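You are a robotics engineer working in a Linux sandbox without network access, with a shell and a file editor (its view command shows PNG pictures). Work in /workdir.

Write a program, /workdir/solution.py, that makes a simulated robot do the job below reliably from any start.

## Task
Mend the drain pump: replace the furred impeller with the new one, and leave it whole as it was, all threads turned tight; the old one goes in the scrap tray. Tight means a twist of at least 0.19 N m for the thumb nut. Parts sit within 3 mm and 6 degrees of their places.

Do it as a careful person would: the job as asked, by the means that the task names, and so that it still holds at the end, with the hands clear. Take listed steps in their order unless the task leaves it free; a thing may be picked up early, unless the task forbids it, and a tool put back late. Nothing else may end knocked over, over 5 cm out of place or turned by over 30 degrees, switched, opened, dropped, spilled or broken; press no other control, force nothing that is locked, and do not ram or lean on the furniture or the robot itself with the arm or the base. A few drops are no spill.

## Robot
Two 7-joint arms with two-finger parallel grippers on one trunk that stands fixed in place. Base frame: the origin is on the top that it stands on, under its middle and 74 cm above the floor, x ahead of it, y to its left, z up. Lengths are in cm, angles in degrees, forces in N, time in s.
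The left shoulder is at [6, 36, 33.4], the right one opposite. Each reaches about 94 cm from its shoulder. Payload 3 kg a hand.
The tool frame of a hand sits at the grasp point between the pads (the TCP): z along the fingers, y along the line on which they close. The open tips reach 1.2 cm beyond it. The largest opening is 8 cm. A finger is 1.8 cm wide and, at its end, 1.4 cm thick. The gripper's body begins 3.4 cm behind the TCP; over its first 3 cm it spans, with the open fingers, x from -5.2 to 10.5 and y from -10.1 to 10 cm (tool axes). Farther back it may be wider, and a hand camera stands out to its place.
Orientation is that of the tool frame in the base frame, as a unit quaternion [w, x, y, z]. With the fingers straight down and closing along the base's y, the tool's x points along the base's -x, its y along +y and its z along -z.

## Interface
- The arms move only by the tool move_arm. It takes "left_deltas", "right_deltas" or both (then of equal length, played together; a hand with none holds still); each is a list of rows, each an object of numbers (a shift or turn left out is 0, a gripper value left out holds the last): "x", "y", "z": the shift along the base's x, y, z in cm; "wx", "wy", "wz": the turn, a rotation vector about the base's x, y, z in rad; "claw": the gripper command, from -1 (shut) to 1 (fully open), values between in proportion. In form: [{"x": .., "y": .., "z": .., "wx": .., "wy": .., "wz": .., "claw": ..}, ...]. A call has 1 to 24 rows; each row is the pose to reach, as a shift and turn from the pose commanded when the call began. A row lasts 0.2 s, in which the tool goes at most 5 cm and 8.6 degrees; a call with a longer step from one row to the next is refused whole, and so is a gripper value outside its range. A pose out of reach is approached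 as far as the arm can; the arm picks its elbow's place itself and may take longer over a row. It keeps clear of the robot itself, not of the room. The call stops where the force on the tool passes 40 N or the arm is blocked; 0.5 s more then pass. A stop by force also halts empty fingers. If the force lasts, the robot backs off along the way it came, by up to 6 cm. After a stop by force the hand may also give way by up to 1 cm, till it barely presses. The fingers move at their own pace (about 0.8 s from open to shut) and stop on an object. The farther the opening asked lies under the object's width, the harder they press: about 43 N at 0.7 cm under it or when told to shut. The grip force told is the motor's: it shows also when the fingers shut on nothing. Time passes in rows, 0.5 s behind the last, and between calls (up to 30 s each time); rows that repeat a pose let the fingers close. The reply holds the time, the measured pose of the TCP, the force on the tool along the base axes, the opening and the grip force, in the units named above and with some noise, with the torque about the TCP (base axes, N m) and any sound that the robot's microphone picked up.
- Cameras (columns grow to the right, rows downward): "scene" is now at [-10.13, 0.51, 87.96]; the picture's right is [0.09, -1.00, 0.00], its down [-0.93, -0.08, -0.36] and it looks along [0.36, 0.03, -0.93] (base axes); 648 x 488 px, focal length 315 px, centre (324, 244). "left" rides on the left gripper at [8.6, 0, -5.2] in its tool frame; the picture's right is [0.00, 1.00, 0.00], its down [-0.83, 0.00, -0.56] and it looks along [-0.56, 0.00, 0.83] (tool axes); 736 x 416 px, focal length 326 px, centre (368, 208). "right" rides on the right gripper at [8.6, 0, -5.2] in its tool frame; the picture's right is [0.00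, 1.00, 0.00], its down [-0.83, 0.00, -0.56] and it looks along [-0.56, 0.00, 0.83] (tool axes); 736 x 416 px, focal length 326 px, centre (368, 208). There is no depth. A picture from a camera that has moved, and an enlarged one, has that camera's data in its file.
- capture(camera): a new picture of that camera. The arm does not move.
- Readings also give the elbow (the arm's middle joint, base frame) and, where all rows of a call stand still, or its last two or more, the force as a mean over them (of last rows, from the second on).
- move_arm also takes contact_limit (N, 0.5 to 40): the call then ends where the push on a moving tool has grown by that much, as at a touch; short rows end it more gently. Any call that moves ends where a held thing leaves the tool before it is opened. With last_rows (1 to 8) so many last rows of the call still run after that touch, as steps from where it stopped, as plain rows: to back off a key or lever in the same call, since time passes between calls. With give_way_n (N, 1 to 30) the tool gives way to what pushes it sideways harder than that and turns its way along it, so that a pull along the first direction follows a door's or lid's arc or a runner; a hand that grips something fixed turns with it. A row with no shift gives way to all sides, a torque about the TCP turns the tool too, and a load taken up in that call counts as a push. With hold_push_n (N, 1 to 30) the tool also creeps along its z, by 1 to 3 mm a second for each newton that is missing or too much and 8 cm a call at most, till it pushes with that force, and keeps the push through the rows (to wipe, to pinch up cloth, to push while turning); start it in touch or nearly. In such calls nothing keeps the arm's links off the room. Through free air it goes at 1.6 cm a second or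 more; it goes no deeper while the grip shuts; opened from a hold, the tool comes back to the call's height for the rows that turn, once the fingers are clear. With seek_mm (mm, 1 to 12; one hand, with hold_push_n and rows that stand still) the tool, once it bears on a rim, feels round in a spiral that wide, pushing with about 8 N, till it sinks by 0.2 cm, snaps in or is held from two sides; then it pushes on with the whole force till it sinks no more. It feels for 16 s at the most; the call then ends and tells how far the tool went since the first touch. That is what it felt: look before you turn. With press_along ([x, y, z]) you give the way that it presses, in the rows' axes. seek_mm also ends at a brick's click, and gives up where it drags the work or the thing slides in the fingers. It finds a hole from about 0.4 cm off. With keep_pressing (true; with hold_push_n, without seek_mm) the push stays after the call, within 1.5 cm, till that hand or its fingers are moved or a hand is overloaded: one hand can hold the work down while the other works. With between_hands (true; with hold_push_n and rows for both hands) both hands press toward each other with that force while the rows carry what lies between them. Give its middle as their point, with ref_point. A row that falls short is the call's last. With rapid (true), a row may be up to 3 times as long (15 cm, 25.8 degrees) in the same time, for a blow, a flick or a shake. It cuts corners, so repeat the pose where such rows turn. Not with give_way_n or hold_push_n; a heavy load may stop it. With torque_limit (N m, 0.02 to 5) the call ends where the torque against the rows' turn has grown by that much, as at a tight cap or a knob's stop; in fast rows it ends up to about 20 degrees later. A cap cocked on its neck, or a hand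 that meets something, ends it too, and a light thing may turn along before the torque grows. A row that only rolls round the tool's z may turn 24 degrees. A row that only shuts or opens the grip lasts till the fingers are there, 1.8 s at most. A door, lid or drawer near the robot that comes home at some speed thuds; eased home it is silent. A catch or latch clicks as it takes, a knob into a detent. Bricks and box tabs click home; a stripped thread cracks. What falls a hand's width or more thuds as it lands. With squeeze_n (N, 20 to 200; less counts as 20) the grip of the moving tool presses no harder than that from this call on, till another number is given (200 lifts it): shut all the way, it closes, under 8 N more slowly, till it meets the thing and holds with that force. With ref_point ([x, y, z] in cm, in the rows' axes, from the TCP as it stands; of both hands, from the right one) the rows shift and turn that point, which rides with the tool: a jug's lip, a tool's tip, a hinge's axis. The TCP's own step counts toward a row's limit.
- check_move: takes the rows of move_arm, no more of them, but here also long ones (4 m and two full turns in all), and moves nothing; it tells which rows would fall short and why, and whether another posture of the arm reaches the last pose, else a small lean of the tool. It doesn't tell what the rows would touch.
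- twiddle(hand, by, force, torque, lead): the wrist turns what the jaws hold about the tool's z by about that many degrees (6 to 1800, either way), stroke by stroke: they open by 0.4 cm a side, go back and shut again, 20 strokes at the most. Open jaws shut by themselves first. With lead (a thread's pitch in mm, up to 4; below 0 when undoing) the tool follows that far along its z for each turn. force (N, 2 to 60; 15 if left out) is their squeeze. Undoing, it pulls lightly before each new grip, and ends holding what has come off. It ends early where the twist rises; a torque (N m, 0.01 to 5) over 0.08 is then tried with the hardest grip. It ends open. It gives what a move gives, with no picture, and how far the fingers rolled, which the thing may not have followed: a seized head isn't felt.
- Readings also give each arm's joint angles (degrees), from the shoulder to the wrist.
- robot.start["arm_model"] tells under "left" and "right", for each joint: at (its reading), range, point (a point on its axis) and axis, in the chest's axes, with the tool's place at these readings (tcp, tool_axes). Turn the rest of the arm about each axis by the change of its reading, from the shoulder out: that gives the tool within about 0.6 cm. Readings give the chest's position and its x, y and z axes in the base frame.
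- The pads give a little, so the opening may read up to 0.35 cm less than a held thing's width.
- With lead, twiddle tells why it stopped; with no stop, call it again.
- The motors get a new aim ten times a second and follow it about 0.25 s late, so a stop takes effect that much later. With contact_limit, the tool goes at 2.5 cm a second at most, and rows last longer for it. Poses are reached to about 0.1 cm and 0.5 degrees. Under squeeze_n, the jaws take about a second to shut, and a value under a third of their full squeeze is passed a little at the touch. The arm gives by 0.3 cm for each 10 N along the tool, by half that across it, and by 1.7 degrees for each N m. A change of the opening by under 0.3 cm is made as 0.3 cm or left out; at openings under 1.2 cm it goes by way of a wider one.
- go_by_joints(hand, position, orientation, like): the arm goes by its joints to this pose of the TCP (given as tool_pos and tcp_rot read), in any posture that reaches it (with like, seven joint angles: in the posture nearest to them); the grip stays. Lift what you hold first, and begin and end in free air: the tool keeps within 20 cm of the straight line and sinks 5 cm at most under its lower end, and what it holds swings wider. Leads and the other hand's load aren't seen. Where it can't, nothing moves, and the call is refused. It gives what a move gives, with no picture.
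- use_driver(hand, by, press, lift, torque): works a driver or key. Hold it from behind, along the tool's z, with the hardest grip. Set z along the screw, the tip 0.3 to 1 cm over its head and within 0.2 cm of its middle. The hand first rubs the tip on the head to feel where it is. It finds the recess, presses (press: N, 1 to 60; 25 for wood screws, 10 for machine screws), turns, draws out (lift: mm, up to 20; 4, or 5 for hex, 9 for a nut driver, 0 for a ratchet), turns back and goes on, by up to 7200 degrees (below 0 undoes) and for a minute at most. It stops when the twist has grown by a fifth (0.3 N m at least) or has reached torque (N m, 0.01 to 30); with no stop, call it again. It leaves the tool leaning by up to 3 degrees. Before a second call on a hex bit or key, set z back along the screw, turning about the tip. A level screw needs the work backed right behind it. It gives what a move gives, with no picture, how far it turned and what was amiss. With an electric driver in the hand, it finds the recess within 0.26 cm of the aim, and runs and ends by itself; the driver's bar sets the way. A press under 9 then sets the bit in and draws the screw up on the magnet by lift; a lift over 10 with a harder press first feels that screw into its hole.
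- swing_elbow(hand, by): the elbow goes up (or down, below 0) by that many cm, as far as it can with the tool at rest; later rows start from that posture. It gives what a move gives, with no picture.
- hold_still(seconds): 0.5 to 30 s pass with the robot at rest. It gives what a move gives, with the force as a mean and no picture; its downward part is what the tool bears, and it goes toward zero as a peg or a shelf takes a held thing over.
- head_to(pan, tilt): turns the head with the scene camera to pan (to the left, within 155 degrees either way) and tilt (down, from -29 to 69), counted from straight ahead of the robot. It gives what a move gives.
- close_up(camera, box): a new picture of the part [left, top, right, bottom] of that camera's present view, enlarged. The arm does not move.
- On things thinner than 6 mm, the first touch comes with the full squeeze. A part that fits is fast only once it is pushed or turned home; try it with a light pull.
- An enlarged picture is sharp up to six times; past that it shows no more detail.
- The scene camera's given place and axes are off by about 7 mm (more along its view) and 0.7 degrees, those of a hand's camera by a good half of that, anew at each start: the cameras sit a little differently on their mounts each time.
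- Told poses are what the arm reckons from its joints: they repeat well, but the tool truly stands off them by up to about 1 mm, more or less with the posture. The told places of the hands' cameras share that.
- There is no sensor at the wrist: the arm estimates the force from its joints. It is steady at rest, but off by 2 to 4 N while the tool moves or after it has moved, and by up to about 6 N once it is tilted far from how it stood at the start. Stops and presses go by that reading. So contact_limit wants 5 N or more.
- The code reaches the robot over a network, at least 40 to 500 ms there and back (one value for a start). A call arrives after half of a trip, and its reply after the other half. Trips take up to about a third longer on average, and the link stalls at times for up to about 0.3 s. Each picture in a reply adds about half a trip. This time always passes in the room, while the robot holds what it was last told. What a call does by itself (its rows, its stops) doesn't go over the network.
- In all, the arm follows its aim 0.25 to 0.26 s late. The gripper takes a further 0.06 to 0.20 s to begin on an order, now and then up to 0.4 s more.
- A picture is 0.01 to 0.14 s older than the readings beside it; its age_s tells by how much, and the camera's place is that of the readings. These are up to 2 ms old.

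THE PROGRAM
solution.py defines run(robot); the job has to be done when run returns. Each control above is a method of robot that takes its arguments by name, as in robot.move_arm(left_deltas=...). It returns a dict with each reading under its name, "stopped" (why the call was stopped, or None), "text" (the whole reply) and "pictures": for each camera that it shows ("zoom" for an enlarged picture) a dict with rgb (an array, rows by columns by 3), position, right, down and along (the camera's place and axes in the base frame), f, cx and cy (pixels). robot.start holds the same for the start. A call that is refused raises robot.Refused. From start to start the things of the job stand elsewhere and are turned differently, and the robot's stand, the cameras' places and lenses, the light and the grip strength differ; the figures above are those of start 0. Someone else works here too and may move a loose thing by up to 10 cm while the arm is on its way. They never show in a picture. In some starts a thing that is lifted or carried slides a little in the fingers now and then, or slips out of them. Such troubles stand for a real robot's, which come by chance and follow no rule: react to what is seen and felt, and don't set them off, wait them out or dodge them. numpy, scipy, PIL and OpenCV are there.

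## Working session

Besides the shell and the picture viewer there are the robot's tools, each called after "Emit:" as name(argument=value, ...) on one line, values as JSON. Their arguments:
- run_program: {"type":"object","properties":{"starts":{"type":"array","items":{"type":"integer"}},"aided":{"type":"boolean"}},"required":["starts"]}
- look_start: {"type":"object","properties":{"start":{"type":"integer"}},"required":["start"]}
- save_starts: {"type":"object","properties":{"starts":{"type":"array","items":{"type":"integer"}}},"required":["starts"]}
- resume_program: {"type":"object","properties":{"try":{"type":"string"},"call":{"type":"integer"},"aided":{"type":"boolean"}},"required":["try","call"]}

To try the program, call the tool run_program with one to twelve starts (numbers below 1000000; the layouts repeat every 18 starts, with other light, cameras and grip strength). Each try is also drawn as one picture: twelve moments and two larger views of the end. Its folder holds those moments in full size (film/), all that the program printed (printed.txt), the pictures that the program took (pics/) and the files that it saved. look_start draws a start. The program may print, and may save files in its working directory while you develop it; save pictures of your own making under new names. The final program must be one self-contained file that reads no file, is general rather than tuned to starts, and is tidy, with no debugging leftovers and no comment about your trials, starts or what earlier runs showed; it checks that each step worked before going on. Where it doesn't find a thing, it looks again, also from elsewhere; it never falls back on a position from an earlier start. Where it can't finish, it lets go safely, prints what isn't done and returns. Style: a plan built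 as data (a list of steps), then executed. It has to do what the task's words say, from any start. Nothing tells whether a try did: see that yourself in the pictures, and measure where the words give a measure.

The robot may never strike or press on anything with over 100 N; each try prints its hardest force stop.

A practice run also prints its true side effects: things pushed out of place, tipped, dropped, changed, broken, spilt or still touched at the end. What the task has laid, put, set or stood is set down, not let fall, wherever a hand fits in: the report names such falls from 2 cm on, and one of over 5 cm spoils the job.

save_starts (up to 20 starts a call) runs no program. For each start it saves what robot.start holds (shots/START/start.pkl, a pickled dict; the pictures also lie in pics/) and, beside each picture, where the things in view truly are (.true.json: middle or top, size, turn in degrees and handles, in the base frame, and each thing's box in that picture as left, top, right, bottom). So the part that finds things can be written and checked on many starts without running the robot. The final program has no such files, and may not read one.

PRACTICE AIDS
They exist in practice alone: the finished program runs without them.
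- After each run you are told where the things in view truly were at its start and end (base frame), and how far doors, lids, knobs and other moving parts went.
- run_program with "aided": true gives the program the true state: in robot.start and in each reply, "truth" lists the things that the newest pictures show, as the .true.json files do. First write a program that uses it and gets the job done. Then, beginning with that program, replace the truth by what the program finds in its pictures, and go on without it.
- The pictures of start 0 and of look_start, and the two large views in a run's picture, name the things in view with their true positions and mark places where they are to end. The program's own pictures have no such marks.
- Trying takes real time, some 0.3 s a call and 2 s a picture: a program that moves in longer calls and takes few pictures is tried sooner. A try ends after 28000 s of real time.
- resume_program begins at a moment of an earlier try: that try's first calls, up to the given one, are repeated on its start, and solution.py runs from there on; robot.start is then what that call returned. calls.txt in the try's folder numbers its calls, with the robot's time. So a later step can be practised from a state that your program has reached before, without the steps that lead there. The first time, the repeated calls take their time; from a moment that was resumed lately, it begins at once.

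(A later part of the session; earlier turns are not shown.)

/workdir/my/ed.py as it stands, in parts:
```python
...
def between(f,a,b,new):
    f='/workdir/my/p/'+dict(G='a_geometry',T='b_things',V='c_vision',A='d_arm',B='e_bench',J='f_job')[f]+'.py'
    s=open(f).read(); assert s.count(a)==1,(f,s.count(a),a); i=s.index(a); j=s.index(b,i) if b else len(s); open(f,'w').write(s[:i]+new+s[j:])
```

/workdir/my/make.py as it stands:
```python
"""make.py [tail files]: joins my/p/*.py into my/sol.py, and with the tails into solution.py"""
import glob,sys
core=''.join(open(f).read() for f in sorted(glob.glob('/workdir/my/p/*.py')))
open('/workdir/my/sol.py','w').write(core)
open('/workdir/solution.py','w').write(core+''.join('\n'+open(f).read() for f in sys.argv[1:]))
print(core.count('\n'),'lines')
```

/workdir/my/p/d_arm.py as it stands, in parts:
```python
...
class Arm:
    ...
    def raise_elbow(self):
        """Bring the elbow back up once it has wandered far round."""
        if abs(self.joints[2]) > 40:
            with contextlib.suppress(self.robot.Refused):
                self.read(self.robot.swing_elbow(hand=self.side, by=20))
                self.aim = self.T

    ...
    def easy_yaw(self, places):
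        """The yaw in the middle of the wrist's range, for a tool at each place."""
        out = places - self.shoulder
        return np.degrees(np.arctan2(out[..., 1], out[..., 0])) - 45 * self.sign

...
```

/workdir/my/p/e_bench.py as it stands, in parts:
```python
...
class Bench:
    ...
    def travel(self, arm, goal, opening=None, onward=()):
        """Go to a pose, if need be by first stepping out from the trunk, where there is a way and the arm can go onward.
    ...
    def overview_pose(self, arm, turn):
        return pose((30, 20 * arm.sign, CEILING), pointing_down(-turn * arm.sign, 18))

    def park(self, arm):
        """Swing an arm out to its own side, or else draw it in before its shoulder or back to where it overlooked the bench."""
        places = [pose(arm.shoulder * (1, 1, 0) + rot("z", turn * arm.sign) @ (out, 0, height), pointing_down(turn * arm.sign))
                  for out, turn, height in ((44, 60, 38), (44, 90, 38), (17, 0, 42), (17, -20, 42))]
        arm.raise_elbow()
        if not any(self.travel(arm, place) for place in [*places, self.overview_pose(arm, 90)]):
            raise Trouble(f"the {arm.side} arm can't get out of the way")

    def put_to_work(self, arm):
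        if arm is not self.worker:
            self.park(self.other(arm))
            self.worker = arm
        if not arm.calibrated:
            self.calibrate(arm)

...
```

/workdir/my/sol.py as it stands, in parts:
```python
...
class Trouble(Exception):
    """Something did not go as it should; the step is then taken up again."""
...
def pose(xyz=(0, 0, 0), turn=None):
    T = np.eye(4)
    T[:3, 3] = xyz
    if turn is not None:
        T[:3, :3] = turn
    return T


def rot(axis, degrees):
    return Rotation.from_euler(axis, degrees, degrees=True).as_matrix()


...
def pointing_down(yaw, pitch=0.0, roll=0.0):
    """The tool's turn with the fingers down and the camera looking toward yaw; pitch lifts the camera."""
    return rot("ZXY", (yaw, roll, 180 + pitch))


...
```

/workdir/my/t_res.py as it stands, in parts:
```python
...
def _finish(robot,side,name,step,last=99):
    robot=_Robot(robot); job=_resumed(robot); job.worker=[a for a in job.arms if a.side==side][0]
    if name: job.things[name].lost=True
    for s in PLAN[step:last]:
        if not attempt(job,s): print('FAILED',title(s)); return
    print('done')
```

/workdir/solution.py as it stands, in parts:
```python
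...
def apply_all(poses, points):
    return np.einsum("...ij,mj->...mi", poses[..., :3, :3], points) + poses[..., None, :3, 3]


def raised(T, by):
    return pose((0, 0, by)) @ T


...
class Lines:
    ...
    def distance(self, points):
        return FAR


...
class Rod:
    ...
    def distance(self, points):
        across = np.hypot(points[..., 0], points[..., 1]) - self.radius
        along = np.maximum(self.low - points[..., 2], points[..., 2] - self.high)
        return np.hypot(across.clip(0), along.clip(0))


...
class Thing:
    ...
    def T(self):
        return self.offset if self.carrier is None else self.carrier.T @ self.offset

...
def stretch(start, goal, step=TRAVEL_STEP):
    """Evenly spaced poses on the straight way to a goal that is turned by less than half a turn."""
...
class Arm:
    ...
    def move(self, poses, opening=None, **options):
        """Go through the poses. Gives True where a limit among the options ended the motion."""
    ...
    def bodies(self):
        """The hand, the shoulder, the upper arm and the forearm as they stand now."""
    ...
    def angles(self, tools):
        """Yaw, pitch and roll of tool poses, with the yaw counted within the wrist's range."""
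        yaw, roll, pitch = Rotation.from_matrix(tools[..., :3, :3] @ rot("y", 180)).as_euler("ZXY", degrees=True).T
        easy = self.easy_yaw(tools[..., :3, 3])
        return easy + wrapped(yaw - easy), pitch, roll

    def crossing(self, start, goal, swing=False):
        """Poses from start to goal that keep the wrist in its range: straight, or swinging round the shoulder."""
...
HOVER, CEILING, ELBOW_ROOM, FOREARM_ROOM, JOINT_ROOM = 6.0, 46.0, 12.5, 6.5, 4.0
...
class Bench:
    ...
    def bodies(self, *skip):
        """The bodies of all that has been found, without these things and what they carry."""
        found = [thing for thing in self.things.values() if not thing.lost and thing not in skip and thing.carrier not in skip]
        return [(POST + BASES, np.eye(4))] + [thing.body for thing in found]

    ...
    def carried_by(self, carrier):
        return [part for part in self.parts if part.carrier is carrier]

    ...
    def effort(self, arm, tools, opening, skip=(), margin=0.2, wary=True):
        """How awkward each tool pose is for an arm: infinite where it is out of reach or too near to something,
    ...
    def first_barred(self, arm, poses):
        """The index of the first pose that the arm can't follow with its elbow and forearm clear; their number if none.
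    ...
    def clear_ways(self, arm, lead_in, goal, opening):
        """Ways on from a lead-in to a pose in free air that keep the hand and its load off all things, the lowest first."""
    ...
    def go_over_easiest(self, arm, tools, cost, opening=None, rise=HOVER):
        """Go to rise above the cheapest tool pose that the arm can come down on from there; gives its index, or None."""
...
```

```bash
cd /workdir && grep -n "def park" -A 10 runs/042_start59/solution.py; cat /tmp/r59.py; echo ----; cat /tmp/r59b.py; echo ----; cat my/t_log.py; echo ---; cat my/t_res.py | head -60; cat my/t_x.py
```

```text
992:    def park(self, arm):
993-        """Swing an arm out to its own side, or else back to where it overlooked the bench."""
994-        asides = [arm.shoulder * (1, 1, 0) + rot("z", turn * arm.sign) @ (44, 0, 38) for turn in (60, 90)]
995-        places = [pose(aside, pointing_down(arm.easy_yaw(aside))) for aside in asides] + [self.overview_pose(arm, 90)]
996-        arm.raise_elbow()
997-        if not any(self.travel(arm, place) for place in places):
998-            raise Trouble(f"the {arm.side} arm can't get out of the way")
999-
1000-    def put_to_work(self, arm):
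1001-        if arm is not self.worker:
1002-            self.park(self.other(arm))
import sys; sys.path.insert(0,'/workdir/my')
from fall import *
from scipy.optimize import least_squares
def setj(arm,T,j0127):
    def res(q):
        A=arm.links(q)[0]; return np.r_[(A-T)[:3,3],30*(A-T)[:3,:3].ravel(),0.3*(q[[0,1,2,6]]-j0127)]
    r=min((least_squares(res,np.array([j0127[0],j0127[1],j0127[2],150,a,b,j0127[3]],float)) for a in (-60,0,60) for b in (0,70)),key=lambda r:r.cost); arm.joints=r.x; return r.x.round(),round(r.cost,2)
job,S=bench_at('042_start59',282,1); arm=job.arms[1]; job.worker=arm
T=S[-1][3]['tool']; arm.T=arm.aim=T; print(setj(arm,T,np.array([84,-44,11,-29.])))
l=job.arms[0]; l.T=l.aim=pose((27.94,74.08,37.98),pointing_down(l.easy_yaw(np.array((27.94,74.08,37.98))))); setj(l,l.T,np.array([-37,-22,-21,-38.]))
arm.first_short=lambda poses: len(poses)
back=[(BACK_OF_BENCH,job.pump.T)]
out=[]
for r in (16,20,24,28,34,44):
  for az in range(-30,91,15):
    for z in (38,46):
      p=arm.shoulder*(1,1,0)+rot('z',az*arm.sign)@(r,0,z)
      tools=np.array([pose(p,pointing_down(arm.easy_yaw(p)+d)) for d in range(-135,136,45)])
      e=job.effort(arm,tools,8,margin=2)
      if np.isfinite(e.min()):
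        k=e.argmin(); way=next(job.clear_ways(arm,[],tools[k],8),None)
        if way:
            q=arm.joints_along(way); print(r,az,z,p.round(),'d',k*45-135,'e',e[k].round(1),'barred',job.first_barred(arm,way),len(way),q[-1].round(),'elbow-wall',distance(back,np.array(arm.limbs(q[-1]))).min().round(1), 'hand-wall',(distance(back,apply(tools[k],hand_balls(8)[0]))-hand_balls(8)[1]).min().round(1))
----
import sys; sys.path.insert(0,'/workdir/my')
from fall import *
from scipy.optimize import least_squares
def setj(arm,T,j0127):
    def res(q):
        A=arm.links(q)[0]; return np.r_[(A-T)[:3,3],30*(A-T)[:3,:3].ravel(),0.3*(q[[0,1,2,6]]-j0127)]
    r=min((least_squares(res,np.array([j0127[0],j0127[1],j0127[2],150,a,b,j0127[3]],float)) for a in (-60,0,60) for b in (0,70)),key=lambda r:r.cost); arm.joints=r.x; arm.T=arm.aim=T; return r.x.round(),round(r.cost,2)
job,S=bench_at('042_start59',282,1); l,r=job.arms; job.worker=l
p=np.array((27.94,74.08,37.98)); print(setj(l,pose(p,pointing_down(l.easy_yaw(p))),np.array([-37,-22,-21,-38.])))
part=job.things['new impeller']
tool=pose((4.69,-10.0,2.95),pointing_down(-93,30)); over=raised(tool,6)
def report(way):
    J=l.joints_along(way); rb=r.bodies; out=[]
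    for k,(T,q) in enumerate(zip(way,J)):
        m,rad=hand_balls(3); hb=apply(T,m); _,pts,_=l.links(q)
        fore=np.linspace(pts[3],pts[5],12)
        d=[((distance([b],hb)-rad).min(),(distance([b],fore)-6).min()) for b in rb]
        d=np.array(d); i=np.unravel_index(d.argmin(),d.shape)
        pole=min((distance([(POST,np.eye(4))],hb)-rad).min(),(distance([(POST,np.eye(4))],fore)-6).min())
        out.append((k*24//len(way)+1,T[:3,3].round().tolist(),round(l.angles(T)[0]),round(d.min(),1),['hand','shoulder','upper','fore'][i[0]],['hand','fore'][i[1]],round(pole,1)))
    return out
for name,T,j in (('overview',pose((30,-20,46),pointing_down(90,18)),[58,-42,-10,-40.]),('tuck',pose((23,-36,42),pointing_down(0)),[20,-78,-10,16.])):
    print(name,setj(r,T,np.array(j)))
    for n,way in enumerate(itertools.islice(job.clear_ways(l,[],over,3),8)):
        o=report(way+stretch(over,tool,2)); print(' way',n,len(way),'top',round(max(T[2,3] for T in way)),min(o,key=lambda x:x[3]))
        if n==0: print(*o[-20::2],sep='\n')
----
# ---- development hooks
import time as _time, pickle as _pickle
_LOG=open('log.txt','w'); _N=[0,0.0]; _JOB=[]
def _log(*a): print(f'[{_N[0]} {_N[1]:.0f}s]',*a,file=_LOG,flush=True)
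def _p(T): return 'None' if T is None else f'({T[0,3]:.2f} {T[1,3]:.2f} {T[2,3]:.2f} y{yaw_of(T):.1f} l{float(tilt_of(T)):.1f})'
class _Robot:
    def __init__(s,r): s._r=r; s.start=r.start; s.Refused=r.Refused
    def __getattr__(s,n):
        f=getattr(s._r,n)
        def g(**k):
            o=f(**k); _N[0]+=1; _N[1]=o.get('time',_N[1])
            if n=='move_arm':
                h='left' if 'left_deltas' in k else 'right'; rows=k[h+'_deltas']; opt={a:b for a,b in k.items() if 'deltas' not in a}
                extra=[l for l in o['text'].split('\n') if not l.startswith(('left_','right_','time','chest','head','stop','right joints','left joints'))]
                _log('  mv',h[0],len(rows),opt or '',o[h+'_tool_pos'],'F',o.get(h+'_mean force',o[h+'_contact_force']),'Tz',o[h+'_ft_torque'][2],'w',o[h+'_width'],'g',o[h+'_gripper_force'],'j',[round(o[h+'_joint angles'][i]) for i in (0,1,2,6)],'e',round(o[h+'_elbow'][2]),(o['stopped'] or '')[11:110],extra or '')
            elif n=='check_move' and 'short' in o['text']: _log('  ck',o['text'][:200].replace('\n',' '))
            elif n=='capture':
                _log('  pic')
                if 'truth' in o and _JOB and _JOB[0].worker:
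                    t=o['truth']; t=t['things'] if isinstance(t,dict) else t; a=_JOB[0].worker
                    for x in t:
                        if 'centre' in x: _TRUE[x['name']+(str(sum(y['name']==x['name'] for y in t[:[id(z) for z in t].index(id(x))])))]=x
                        if 'centre' in x and x['name'][:4] in ('thum','clam','pump','new ','furr') and (np.linalg.norm(x['centre']-a.T[:3,3]-a.T[:3,2]*4)<4.5 or x['tilt']>3) and 'box' not in x['name']: _log('     true',x['name'],x['centre'],'in tool',apply(inverse(a.T),x['centre']).round(2),x['yaw'],x['tilt'])
            return o
        return g
def _wrap(owner,name,show):
    f=getattr(owner,name) if not isinstance(owner,dict) else owner[name]
    def g(*a,**k):
        t=_time.process_time(); r=f(*a,**k); _log(name,show(r,*a),f'cpu{_time.process_time()-t:.1f}'); return r
    g.__name__=name
    if isinstance(owner,dict): owner[name]=g
    else: setattr(owner,name,g)
_wrap(globals(),'sweep',lambda r,t,*a:f'{t.name} {_p(r[0])} {r[1]:.2f}')
_wrap(globals(),'best_fit',lambda r,*a:f'{np.round(r[0],2).tolist()} {r[1]:.2f}')
for _n in ('see_on_pump','see_loose'): _wrap(Bench,_n,lambda r,s,v,t,*a:f'{t.name} {r} {_p(t.T)}')
_wrap(Bench,'refresh_pump',lambda r,s,*a:_p(s.pump.T))
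_wrap(Bench,'calibrate',lambda r,s,a:f'{a.side} {_p(s.pump.T)} {a.fix[:3,3].round(3)} {Rotation.from_matrix(a.fix[:3,:3]).as_rotvec(degrees=True).round(3)}')
_wrap(Job,'check_hold',lambda r,s,v,p:f'{p.name} askew={p.askew} {_p(p.offset)}')
_wrap(Job,'go_over',lambda r,s,p,*a:f'{p.name} {r is not None and (s.worker.side,p.grips.index(p.grip),np.round(s.worker.angles(p.T@r)),round(float(tilt_of(most_upright(p,r)))))}')
_wrap(Job,'stroke_ends',lambda r,*a:np.round(r))
_look0=Arm.look
def _look(s):
    v=_look0(s)
    if _JOB: _pickle.dump(dict(tool=s.T,fix=s.fix,width=s.width,things={n:(t.T,getattr(t.carrier,'name',getattr(t.carrier,'side',None))) for n,t in _JOB[0].things.items() if t.offset is not None}),open(f'st{_N[0]:03d}.pkl','wb'))
    return v
Arm.look=_look
_init0=Job.__init__
def _init(s,r): _init0(s,r); _JOB.append(s)
Job.__init__=_init
_rec0=Job.recover
def _rec(s):
    import sys; _log('!!!! TROUBLE',sys.exc_info()[1]); _rec0(s)
Job.recover=_rec
def _step(f):
    def g(job,*a): _log('====',f.__name__,*[t.name for t in a]); return f(job,*a)
    g.__name__=f.__name__; return g
PLAN[:]=[(_step(f),*n) for f,*n in PLAN]
_run0=run
def run(robot): _run0(_Robot(robot))
_TRUE={}
def _truth_of(name):
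    k={'left nut':'thum','right nut':'thum','clamp plate':'clam','pump housing':'pump h','furred impeller':'furr','new impeller':'new '}.get(name,'zzz')
    return [(x['centre'],x['yaw'],x['tilt']) for n,x in _TRUE.items() if n.startswith(k)]
_wrap(Bench,'see_fallen',lambda r,s,v,t,T,reach,d:f'{t.name} reach{reach} {r[0]:.2f} {_p(r[1])} TRUE {_truth_of(t.name)}')
_wrap(Bench,'note_lie',lambda r,s,t,T:f'{t.name} {_p(t.T)} on {getattr(t.carrier,"name",None)}')
_shove0=Job.shove
def _shove(s,p): _log('SHOVE',p.name,_p(p.T)); _shove0(s,p)
Job.shove=_shove
_wrap(Job,'bring_over',lambda r,s,p,pl,c,*a:f'{p.name} {getattr(c,"name",None)} {None if r is None else (_p(r@p.offset),np.round(s.worker.angles(r)))}')
---

def _resumed(robot):
    r=robot.hold_still(seconds=0.5); robot.start.update(r)
    robot.start.setdefault('arm_model',{'left': {'at': [2.99, -32.76, 4.75, 139.94, 2.67, 72.78, 6.28], 'range': [[-164.0, 164.0], [-99.0, 99.0], [-164.0, 164.0], [6.0, 174.0], [-164.0, 164.0], [-33.0, 179.0], [-209.0, 119.0]], 'point': [[6.0, 36.0, 0.0], [6.0, 36.0, 0.0], [-11.08, 36.89, 26.58], [-4.21, 35.85, 31.03], [34.64, 31.25, 27.51], [34.64, 31.25, 27.51], [43.38, 30.3, 16.8]], 'axis': [[0.0, 0.0, -1.0], [0.0522, 0.9986, 0.0], [0.5404, -0.0282, -0.8409], [0.1215, 0.9916, 0.0448], [-0.9494, 0.1029, 0.2966], [0.1079, 0.9942, 0.0003], [0.0005, -0.0004, 1.0]], 'slides': [False, False, False, False, False, False, False], 'tcp': [43.38, 30.31, 6.8], 'tool_axes': [[-1.0, -0.0016, 0.0005], [-0.0016, 1.0, 0.0004], [-0.0005, 0.0004, -1.0]]}, 'right': {'at': [-3.19, 13.6, 3.58, 92.19, -0.91, 74.16, 0.58], 'range': [[-164.0, 164.0], [-99.0, 99.0], [-164.0, 164.0], [6.0, 174.0], [-164.0, 164.0], [-33.0, 179.0], [-209.0, 119.0]], 'point': [[6.0, -36.0, 0.0], [6.0, -36.0, 0.0], [13.42, -36.41, 30.72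], [21.44, -36.35, 28.78], [60.63, -36.12, 26.29], [60.63, -36.12, 26.29], [69.45, -36.04, 15.6]], 'axis': [[0.0, 0.0, 1.0], [0.0557, 0.9984, 0.0], [0.2347, -0.0131, 0.972], [-0.0049, 0.9999, 0.0147], [0.9624, 0.0087, -0.2717], [-0.0093, 1.0, -0.0007], [0.0014, -0.0006, -1.0]], 'slides': [False, False, False, False, False, False, False], 'tcp': [69.46, -36.05, 5.6], 'tool_axes': [[-1.0, 0.0008, -0.0014], [0.0008, 1.0, -0.0006], [0.0014, -0.0006, -1.0]]}})
    job=Job(robot); by={**job.things,**{a.side:a for a in job.arms}}
    for n,(T,c) in {'pump': ([[0.708, 0.7062, 0.0, 12.7153], [-0.7062, 0.708, -0.0, -2.8713], [-0.0, -0.0, 1.0, -0.0316], [0.0, 0.0, 0.0, 1.0]], None), 'scrap tray': ([[0.2206, -0.9754, 0.0, 31.7821], [0.9754, 0.2206, 0.0, 10.8786], [0.0, 0.0, 1.0, 0.0], [0.0, 0.0, 0.0, 1.0]], None), 'leaflet': ([[-0.8829, 0.4695, 0.0, 39.8125], [-0.4695, -0.8829, 0.0, -18.75], [0.0, 0.0, 1.0, 0.0], [0.0, 0.0, 0.0, 1.0]], None), 'left nut': ([[0.9999, -0.0126, 0.0, 30.6748], [0.0126, 0.9999, 0.0, -2.8159], [0.0, 0.0, 1.0, 0.0], [0.0, 0.0, 0.0, 1.0]], None), 'right nut': ([[-0.4809, 0.8768, 0.0, 42.8409], [-0.8768, -0.4809, -0.0, 6.0779], [-0.0, 0.0, 1.0, 0.0], [0.0, 0.0, 0.0, 1.0]], None), 'clamp plate': ([[0.8648, -0.5022, -0.0002, 48.6299], [0.5022, 0.8648, 0.0007, 15.1133], [-0.0002, -0.0007, 1.0, -0.0108], [0.0, 0.0, 0.0, 1.0]], None), 'pump housing': ([[0.0238, 0.9997, -0.0002, 36.7284], [-0.9997, 0.0238, 0.0005, 27.1367], [0.0005, 0.0001, 1.0, -0.0023], [0.0, 0.0, 0.0, 1.0]], None), 'furred impeller': ([[-0.225, 0.9744, 0.0003, 31.7223], [-0.9744, -0.225, 0.0, 10.8986], [0.0001, -0.0003, 1.0, 0.4016], [0.0, 0.0, 0.0, 1.0]], 'scrap tray'), 'new impeller': ([[0.9268, -0.3755, 0.0, 4.9], [0.3755, 0.9268, 0.0, -10.075], [0.0, 0.0, 1.0, 0.0], [0.0, 0.0, 0.0, 1.0]], None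)}.items(): job.things[n].stand(np.array(T),by.get(c))
    for a in job.arms:
        if a.side in {'left': [-0.027, -0.002, -0.992, 0.013, -0.383, 0.168], 'right': [0.067, 0.282, 0.301, -0.038, 0.06, -0.256]}: a.fix,a.calibrated=nudge({'left': [-0.027, -0.002, -0.992, 0.013, -0.383, 0.168], 'right': [0.067, 0.282, 0.301, -0.038, 0.06, -0.256]}[a.side]),True
    b0=job.bareness
    job.bareness=lambda views,places,radius: b0(views,places,radius) if views else 1.0*np.all(np.abs(apply(inverse(job.pump.T),places)[:,:2])<(30,55),axis=1)
    return job
def _finish(robot,side,name,step,last=99):
    robot=_Robot(robot); job=_resumed(robot); job.worker=[a for a in job.arms if a.side==side][0]
    if name: job.things[name].lost=True
    for s in PLAN[step:last]:
        if not attempt(job,s): print('FAILED',title(s)); return
    print('done')
def run(robot): _finish(robot,'right',None,8,10)
```

```bash
cd /workdir && cat > /tmp/e1.py <<'EOF'
import sys; sys.path.insert(0,'/workdir/my')
from ed import *
between('B','    def park(self, arm):','    def put_to_work(self, arm):','''    def park(self, arm):
        """Swing an arm out to its own side, or else back to where it overlooked the bench."""
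        asides = [arm.shoulder * (1, 1, 0) + rot("z", turn * arm.sign) @ (44, 0, 38) for turn in (60, 90)]
        places = [pose(aside, pointing_down(arm.easy_yaw(aside))) for aside in asides] + [self.overview_pose(arm, 90)]
        arm.raise_elbow()
        if not any(self.travel(arm, place) for place in places):
            raise Trouble(f"the {arm.side} arm can't get out of the way")

''')
EOF
cat my/ed.py; python3 /tmp/e1.py; grep -n "def park" -A 12 my/p/e_bench.py; python3 my/make.py; cat my/fall.py | head -40
```

```text
def sub(f,a,b):
    f='/workdir/my/p/'+dict(G='a_geometry',T='b_things',V='c_vision',A='d_arm',B='e_bench',J='f_job')[f]+'.py'
    s=open(f).read(); assert s.count(a)==1,(f,s.count(a),a); open(f,'w').write(s.replace(a,b))
def between(f,a,b,new):
    f='/workdir/my/p/'+dict(G='a_geometry',T='b_things',V='c_vision',A='d_arm',B='e_bench',J='f_job')[f]+'.py'
    s=open(f).read(); assert s.count(a)==1,(f,s.count(a),a); i=s.index(a); j=s.index(b,i) if b else len(s); open(f,'w').write(s[:i]+new+s[j:])
140:    def park(self, arm):
141-        """Swing an arm out to its own side, or else back to where it overlooked the bench."""
142-        asides = [arm.shoulder * (1, 1, 0) + rot("z", turn * arm.sign) @ (44, 0, 38) for turn in (60, 90)]
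143-        places = [pose(aside, pointing_down(arm.easy_yaw(aside))) for aside in asides] + [self.overview_pose(arm, 90)]
144-        arm.raise_elbow()
145-        if not any(self.travel(arm, place) for place in places):
146-            raise Trouble(f"the {arm.side} arm can't get out of the way")
147-
148-    def put_to_work(self, arm):
149-        if arm is not self.worker:
150-            self.park(self.other(arm))
151-            self.worker = arm
152-        if not arm.calibrated:
1730 lines
"""fall.py run:call:part ... : see_fallen offline on the three pictures up to that call"""
from show import *
class FakeRobot:
    Refused=KeyError
    def __init__(s): s.start=pickle.load(open('/workdir/shots/0/start.pkl','rb'))
def bench_at(run,call,n=3):
    sts=sorted(int(os.path.basename(x)[2:-4]) for x in glob.glob(f'runs/{run}/st*.pkl')); calls=[c for c in sts if c<=call][-n:]
    S=[state(run,c) for c in calls]; job=Job(FakeRobot())
    for n,(T,c) in S[-1][3]['things'].items(): job.things[n].stand(T,job.things.get(c))
    return job,S
def sheet(job,S,part,size=150):
    ims=[]
    for v,rgb,_,_ in S:
        sc=200/size; im=draw(v,[part.body],sc=sc,rgb=rgb,gain=1.3); u,w=(v.project(part.centre)*sc).astype(int); im=np.pad(im,((100,100),(100,100),(0,0)))
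        u=np.clip(u,0,im.shape[1]-200); w=np.clip(w,0,im.shape[0]-200); ims.append(im[w:w+200,u:u+200])
    return ims
if __name__=='__main__':
    ims=[]
    for a in sys.argv[1:]:
        run,call,name=a.split(':'); run=run if '_' in run else '028_start'+run
        job,S=bench_at(run,int(call)); part=[p for p in job.parts if p.name.startswith(name)][0]; part.lost=True; t=time.time()
        views=[s[0] for s in S]; mid=np.mean([apply(v.cam,(0,0,29)) for v in views],0)*(1,1,0); part.stand(upright(*mid)); part.lost=True
        sup,T=job.see_fallen(views,part,part.T,15,[]); job.note_lie(part,T); ok=''
        print(a,ok,part.centre,'tilt',round(float(tilt_of(part.T))),'yaw',round(yaw_of(part.T)),getattr(part.carrier,'name',None),f'{sup:.2f} {time.time()-t:.0f}s',flush=True)
        pickle.dump((part.T,getattr(part.carrier,'name',None)),open(f'/tmp/f_{run}_{call}.pkl','wb'))
        ims+=sheet(job,S,part,40+20*part.radius)
    grid(ims,6)
```

```bash
cd /workdir && grep -n "==== press_on" runs/042_start59/log.txt; awk '/==== press_on/{f=1} f' runs/042_start59/log.txt | cut -c1-210 | head -70
```

```text
416:[282 532s] ==== press_on new impeller
457:[311 589s] ==== press_on new impeller
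467:[317 614s] ==== press_on new impeller
480:[326 636s] ==== press_on new impeller
489:[331 657s] ==== press_on new impeller
530:[352 740s] ==== press_on new impeller
535:[355 765s] ==== press_on new impeller
[282 532s] ==== press_on new impeller
[284 538s]   mv r 14  [29.91, -20.01, 46.07] F [2.0, 0.4, -2.1] Tz 0.04 w 7.97 g 0.1 j [58, -42, -10, -40] e 62  
[285 538s]   ck left hand would fall short: row 16, 17, 18, 19, 20, 21, 22, 23, 24 (row 16: the arm would meet the other arm; short by 3.2 cm and 13.0 degrees; another posture of the arm reaches the last pose)
[286 538s]   ck left hand would fall short: row 16, 17, 18, 19, 20, 21, 22, 23, 24 (row 16: the arm would meet the other arm; short by 5.5 cm and 23.0 degrees; another posture of the arm reaches the last pose)
[287 538s]   ck left hand would fall short: row 17, 18, 19, 20 (row 17: the arm would meet the other arm; short by 2.5 cm and 10.0 degrees; another posture of the arm reaches the last pose)
[288 538s]   ck left hand would fall short: row 17, 18, 19, 20, 21, 22, 23, 24 (row 17: the arm would meet the other arm; short by 6.2 cm and 25.0 degrees; another posture of the arm reaches the last pose)
[289 538s]   ck left hand would fall short: row 17, 18, 19, 20, 21, 22, 23, 24 (row 17: the arm would meet the other arm; short by 6.3 cm and 26.0 degrees; another posture of the arm reaches the last pose)
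[290 538s]   ck left hand would fall short: row 16, 17, 18, 19, 20, 21, 22, 23, 24 (row 16: the arm would meet the other arm; short by 1.1 cm and 4.0 degrees; another posture of the arm reaches the last pose)
[292 546s]   mv l 24  [11.65, 15.29, 44.88] F [2.6, 3.4, -1.4] Tz 0.05 w 2.91 g 0.1 j [-5, -76, 39, -46] e 47  
[293 552s]   mv l 21  [4.69, -10.0, 8.91] F [-0.1, 2.1, 1.1] Tz 0.11 w 2.91 g 0.1 j [63, 28, 29, 10] e 58  
[293 552s] go_over new impeller ('left', 0, array([-93.,  30.,   0.]), 0) cpu2.8
[293 552s] go_over new impeller ('left', 0, array([-93.,  30.,   0.]), 0) cpu2.9
[294 552s]   pic
[294 552s] sweep new impeller (4.60 -9.81 -0.00 y35.4 l0.0) 1.00 cpu0.4
[294 552s] best_fit [0.0, 0.06, -0.0, 0.01, -0.01, -0.68] 0.88 cpu0.0
[294 552s] best_fit [0.06, -0.07, -0.0, 0.01, -0.01, 5.37] 0.89 cpu0.0
[294 552s] best_fit [0.04, -0.09, -0.0, 0.01, -0.01, -9.43] 0.87 cpu0.0
[294 552s] best_fit [-0.0, -0.1, -0.0, 0.01, -0.02, 2.72] 0.67 cpu0.3
[294 552s] best_fit [-0.03, -0.1, -0.0, 0.0, -0.02, 0.74] 0.67 cpu0.3
[294 552s] see_loose new impeller True (4.69 -9.83 -0.00 y40.7 l0.0) cpu1.2
[295 556s]   mv l 7 {'contact_limit': 8.0} [4.71, -9.79, 5.65] F [1.7, 2.2, 0.2] Tz 0.08 w 2.91 g 0.1 j [64, 32, 28, 10] e 56  
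[296 559s]   mv l 14 {'contact_limit': 8.0} [4.63, -9.81, 3.0] F [0.1, 1.3, 2.4] Tz 0.01 w 2.91 g 0.0 j [66, 36, 26, 12] e 55  
[297 559s]   pic
[297 559s] best_fit [0.01, 0.0, -0.0, 0.0, -0.01, 0.07] 0.90 cpu0.1
[298 561s]   mv l 1 {'squeeze_n': 200} [4.64, -9.82, 3.0] F [0.03, 1.21, 2.59] Tz 0.01 w 1.38 g 49.8 j [66, 36, 26, 12] e 55  
[299 562s]   mv l 5 {'contact_limit': 38} [4.72, -9.86, 5.43] F [0.7, 0.9, -1.4] Tz -0.08 w 1.38 g 50.1 j [65, 33, 28, 11] e 56  
[300 564s]   mv l 3  [4.71, -9.87, 8.96] F [0.1, 1.2, -1.7] Tz -0.06 w 1.38 g 50.0 j [63, 28, 29, 9] e 58  
[300 564s] bring_over new impeller pump None cpu0.0
[301 564s]   ck left hand would fall short: row 8, 9, 10, 11, 12, 13, 14, 15, 16, 17, 18, 19, 20, 21 (row 8: the arm would meet the other arm; short by 2.1 cm and 1.0 degrees; another posture of the arm reaches
[302 564s]   ck left hand would fall short: row 8, 9, 10, 11, 12, 13, 14, 15, 16, 17, 18, 19, 20, 21, 22, 23, 24 (row 8: the arm would meet the other arm; short by 3.2 cm and 2.0 degrees; another posture of the
[303 564s]   ck left hand would fall short: row 8, 9, 10, 11, 12, 13, 14, 15, 16, 17, 18, 19, 20, 21 (row 8: the arm would meet the other arm; short by 4.1 cm and 1.0 degrees; another posture of the arm reaches
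[304 564s]   ck left hand would fall short: row 7, 8, 9, 10, 11, 12, 13, 14, 15, 16, 17, 18, 19, 20, 21, 22, 23, 24 (row 7: the arm would meet the other arm; short by 1.6 cm and 0.0 degrees; another posture of 
[305 564s]   ck left hand would fall short: row 8, 9, 10, 11, 12, 13, 14, 15, 16, 17, 18, 19, 20 (row 8: the arm would meet the other arm; short by 3.5 cm and 1.0 degrees; another posture of the arm reaches the
[306 564s]   ck left hand would fall short: row 8, 9, 10, 11, 12, 13, 14, 15, 16, 17, 18, 19, 20, 21, 22, 23, 24 (row 8: the arm would meet the other arm; short by 4.1 cm and 1.0 degrees; another posture of the
[307 564s]   ck left hand would fall short: row 8, 9, 10, 11, 12, 13, 14, 15, 16, 17, 18, 19, 20, 21, 22, 23, 24 (row 8: the arm would meet the other arm; short by 5.8 cm and 2.0 degrees; another posture of the
[308 564s]   ck left hand would fall short: row 8, 9, 10, 11, 12, 13, 14, 15, 16, 17, 18, 19, 20, 21, 22, 23, 24 (row 8: the arm would meet the other arm; short by 5.8 cm and 2.0 degrees; another posture of the
[309 564s]   ck left hand would fall short: row 8, 9, 10, 11, 12, 13, 14, 15, 16, 17, 18, 19, 20 (row 8: the arm would meet the other arm; short by 2.8 cm and 2.0 degrees; another posture of the arm reaches the
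[310 564s]   ck left hand would fall short: row 8, 9, 10, 11, 12, 13, 14, 15, 16, 17, 18, 19, 20, 21, 22, 23, 24 (row 8: the arm would meet the other arm; short by 3.6 cm and 3.0 degrees; another posture of the
[310 564s] bring_over new impeller None None cpu18.5
[310 564s] !!!! TROUBLE there is no room to put the new impeller down
[311 589s]   mv l 12 {'contact_limit': 15} [4.62, -9.86, 14.99] F [0.2, 1.1, -0.9] Tz -0.17 w 1.38 g 49.4 j [62, 20, 32, 7] e 60  
[311 589s] ==== press_on new impeller
[311 589s] bring_over new impeller pump None cpu0.0
[312 589s]   ck left hand would fall short: row 8, 9, 10, 11, 12, 13, 14, 15, 16, 17, 18, 19, 20, 21 (row 8: the arm would meet the other arm; short by 3.7 cm and 2.0 degrees; another posture of the arm reaches
[313 589s]   ck left hand would fall short: row 8, 9, 10, 11, 12, 13, 14, 15, 16, 17, 18, 19, 20, 21, 22, 23, 24 (row 8: the arm would meet the other arm; short by 5.4 cm and 4.0 degrees; another posture of the
[314 589s]   ck left hand would fall short: row 7, 8, 9, 10, 11, 12, 13, 14, 15, 16, 17, 18, 19, 20, 21, 22, 23, 24 (row 7: the arm would meet the other arm; short by 1.5 cm and 1.0 degrees; another posture of 
[315 589s]   ck left hand would fall short: row 9, 10, 11, 12, 13, 14, 15, 16, 17 (row 9: the arm would meet the other arm; short by 1.6 cm and 1.0 degrees; another posture of the arm reaches the last pose)
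[316 589s]   ck left hand would fall short: row 9, 10, 11, 12, 13, 14, 15, 16, 17, 18, 19, 20, 21 (row 9: the arm would meet the other arm; short by 1.9 cm and 1.0 degrees; another posture of the arm reaches th
[316 589s] bring_over new impeller None None cpu18.1
[316 589s] !!!! TROUBLE there is no room to put the new impeller down
[317 614s]   mv l 10 {'contact_limit': 15} [4.64, -9.83, 19.97] F [0.0, 2.9, -1.5] Tz -0.19 w 1.38 g 50.1 j [60, 15, 33, 4] e 62  
[317 614s] ==== press_on new impeller
[317 614s] bring_over new impeller pump None cpu0.0
[318 614s]   ck left hand would fall short: row 7, 8, 9, 10, 11, 12, 13, 14, 15, 16, 17, 18, 19, 20 (row 7: the arm would meet the other arm; short by 1.9 cm and 0.0 degrees; another posture of the arm reaches 
[319 614s]   ck left hand would fall short: row 7, 8, 9, 10, 11, 12, 13, 14, 15, 16, 17, 18, 19, 20, 21, 22, 23, 24 (row 7: the arm would meet the other arm; short by 6.0 cm and 2.0 degrees; another posture of 
[320 614s]   ck left hand would fall short: row 7, 8, 9, 10, 11, 12, 13, 14, 15, 16, 17, 18, 19, 20, 21, 22, 23, 24 (row 7: the arm would meet the other arm; short by 4.9 cm and 1.0 degrees; another posture of 
[321 614s]   ck left hand would fall short: row 6, 7, 8, 9, 10, 11, 12, 13, 14, 15, 16, 17, 18, 19, 20, 21, 22, 23, 24 (row 6: the arm would meet the other arm; short by 1.9 cm and 0.0 degrees; another posture 
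[322 614s]   ck left hand would fall short: row 7, 8, 9, 10, 11, 12, 13, 14, 15, 16, 17, 18, 19, 20, 21 (row 7: the arm would meet the other arm; short by 1.6 cm and 1.0 degrees; another posture of the arm reac
[323 614s]   ck left hand would fall short: row 7, 8, 9, 10, 11, 12, 13, 14, 15, 16, 17, 18, 19, 20, 21, 22, 23 (row 7: the arm would meet the other arm; short by 2.9 cm and 2.0 degrees; another posture of the 
[324 614s]   ck left hand would fall short: row 20, 21, 22, 23, 24 (row 20: the arm would meet the other arm; short by 2.0 cm and 0.0 degrees; another posture of the arm reaches the last pose)
[325 614s]   ck left hand would fall short: row 23 (row 23: the arm would meet the robot's body; short by 0.9 cm and 0.0 degrees; another posture of the arm reaches the last pose)
[325 614s] bring_over new impeller None None cpu17.2
[325 614s] !!!! TROUBLE there is no room to put the new impeller down
[326 636s]   mv l 1 {'contact_limit': 15} [4.65, -9.82, 20.48] F [1.6, 1.9, -0.7] Tz -0.22 w 1.38 g 50.1 j [60, 14, 33, 4] e 62  
[326 636s] ==== press_on new impeller
[326 636s] bring_over new impeller pump None cpu0.0
[327 636s]   ck left hand would fall short: row 8, 9, 10, 11, 12, 13, 14, 15, 16, 17, 18, 19 (row 8: the arm would meet the other arm; short by 5.7 cm and 4.0 degrees; another posture of the arm reaches the las
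[328 636s]   ck left hand would fall short: row 7, 8, 9, 10, 11, 12, 13, 14, 15, 16, 17, 18, 19, 20, 21, 22, 23 (row 7: the arm would meet the other arm; short by 4.8 cm and 3.0 degrees; another posture of the 
[329 636s]   ck left hand would fall short: row 7, 8, 9, 10, 11, 12, 13, 14, 15, 16, 17, 18, 19, 20, 21, 22, 23, 24 (row 7: the arm would meet the other arm; short by 3.8 cm and 3.0 degrees; another posture of 
[330 636s]   ck left hand would fall short: row 7, 8, 9, 10, 11, 12, 13, 14, 15, 16, 17, 18, 19, 20, 21 (row 7: the arm would meet the other arm; short by 4.8 cm and 1.0 degrees; another posture of the arm reac
```

```bash
cd /workdir && cat > /tmp/e2.py <<'EOF'
import sys; sys.path.insert(0,'/workdir/my')
from ed import *
between('B','    def clear_ways(self','    def go_over_easiest(','''    def clear_ways(self, arm, goal, opening, step_out, erect):
        """Ways to a pose in free air that keep the hand and its load off all things, the lowest first.
        They may begin with a step out from the trunk, and they may cross with the hand erect."""
        start, load = pose((step_out, 0, 0)) @ arm.aim, self.carried_by(arm)
        lead_in = stretch(arm.aim, start) if step_out else []

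        def is_clear(poses, margin):
            tools = np.array(poses)
            return (np.isfinite(self.effort(arm, tools, opening, load, margin, wary=False)).all()
                    and all(distance(self.bodies(part), apply_all(tools @ part.offset, part.hull)).min() > margin + 0.6 for part in load))

        for floor, swing in itertools.product(np.arange(min(start[2, 3], goal[2, 3]), CEILING + 3, 3), (False, True)):
            ends = [raised(T, max(0, min(floor, CEILING) - T[2, 3])) for T in (start, goal)]
            first, last = [pose(T[:3, 3], pointing_down(arm.angles(T)[0])) for T in ends] if erect else ends
            up, across, down = stretch(start, first), arm.crossing(first, last, swing), stretch(last, goal)
            if is_clear(lead_in + across, 1.2) and (not erect or is_clear(up + down, 0.2)):
                yield lead_in + up + across + down

    def travel(self, arm, goal, opening=None, onward=()):
        """Go to a pose, where there is a way and the arm can go onward. An empty hand opens as asked on the way."""
        for manner in ((0, False), (0, True), (12, False)):
            for way in itertools.islice(self.clear_ways(arm, goal, max(arm.width, opening or 0), *manner), 6):
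                whole = [*way, *onward]
                barred = self.first_barred(arm, whole)
                if barred == len(whole):
                    arm.move(way, opening)
                    return True
                if barred >= len(way) - 2:
                    return False
        return False

''')
EOF
python3 /tmp/e2.py; cat > my/t_x.py <<'EOF'
def run(robot): _finish(robot,'right',None,8,10)
EOF
python3 my/make.py my/t_log.py my/t_res.py my/t_x.py 2>&1 | tail -1; cat my/make.py; tail -3 solution.py
```

```text
1736 lines
"""make.py [tail files]: joins my/p/*.py into my/sol.py, and with the tails into solution.py"""
import glob,sys
core=''.join(open(f).read() for f in sorted(glob.glob('/workdir/my/p/*.py')))
open('/workdir/my/sol.py','w').write(core)
open('/workdir/solution.py','w').write(core+''.join('\n'+open(f).read() for f in sys.argv[1:]))
print(core.count('\n'),'lines')
    print('done')

def run(robot): _finish(robot,'right',None,8,10)
```

Emit:
resume_program(try="042_start59", call=282)

```text
start 59: the program ran to its end; ended at 795 s after 134 calls; force stops 0; side effects: none; picture: runs/046_start59/film.png
truly, at the start (base frame, cm): pump housing middle [11.6, -1.7, 9.9], turned -135.0 degrees; clamp plate middle [12.7, -2.8, 11.6], turned -135.0 degrees; thumb nut middle [16.0, 0.4, 11.8], turned -135.0 degrees; thumb nut middle [9.5, -6.1, 11.8], turned -135.0 degrees; scrap tray top [31.9, 11.3, 0.4], turned 77.0 degrees; drain pump leaflet middle [39.5, -18.1, 13.3], turned -150.0 degrees
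truly, at the end (base frame, cm): pump housing middle [11.6, -1.7, 9.9], turned -135.0 degrees; clamp plate middle [48.7, 15.1, 0.9], turned -60.0 degrees; thumb nut middle [30.7, -2.8, 0.7], turned -149.0 degrees; thumb nut middle [42.9, 6.1, 0.7], turned -93.0 degrees; furred impeller middle [31.8, 10.9, 1.7], turned 167.0 degrees; scrap tray top [31.9, 11.3, 0.4], turned 77.0 degrees; scrap tray middle [31.9, 11.3, 1.5], turned 77.0 degrees; drain pump leaflet middle [39.5, -18.1, 13.3], turned -150.0 degrees
done
```

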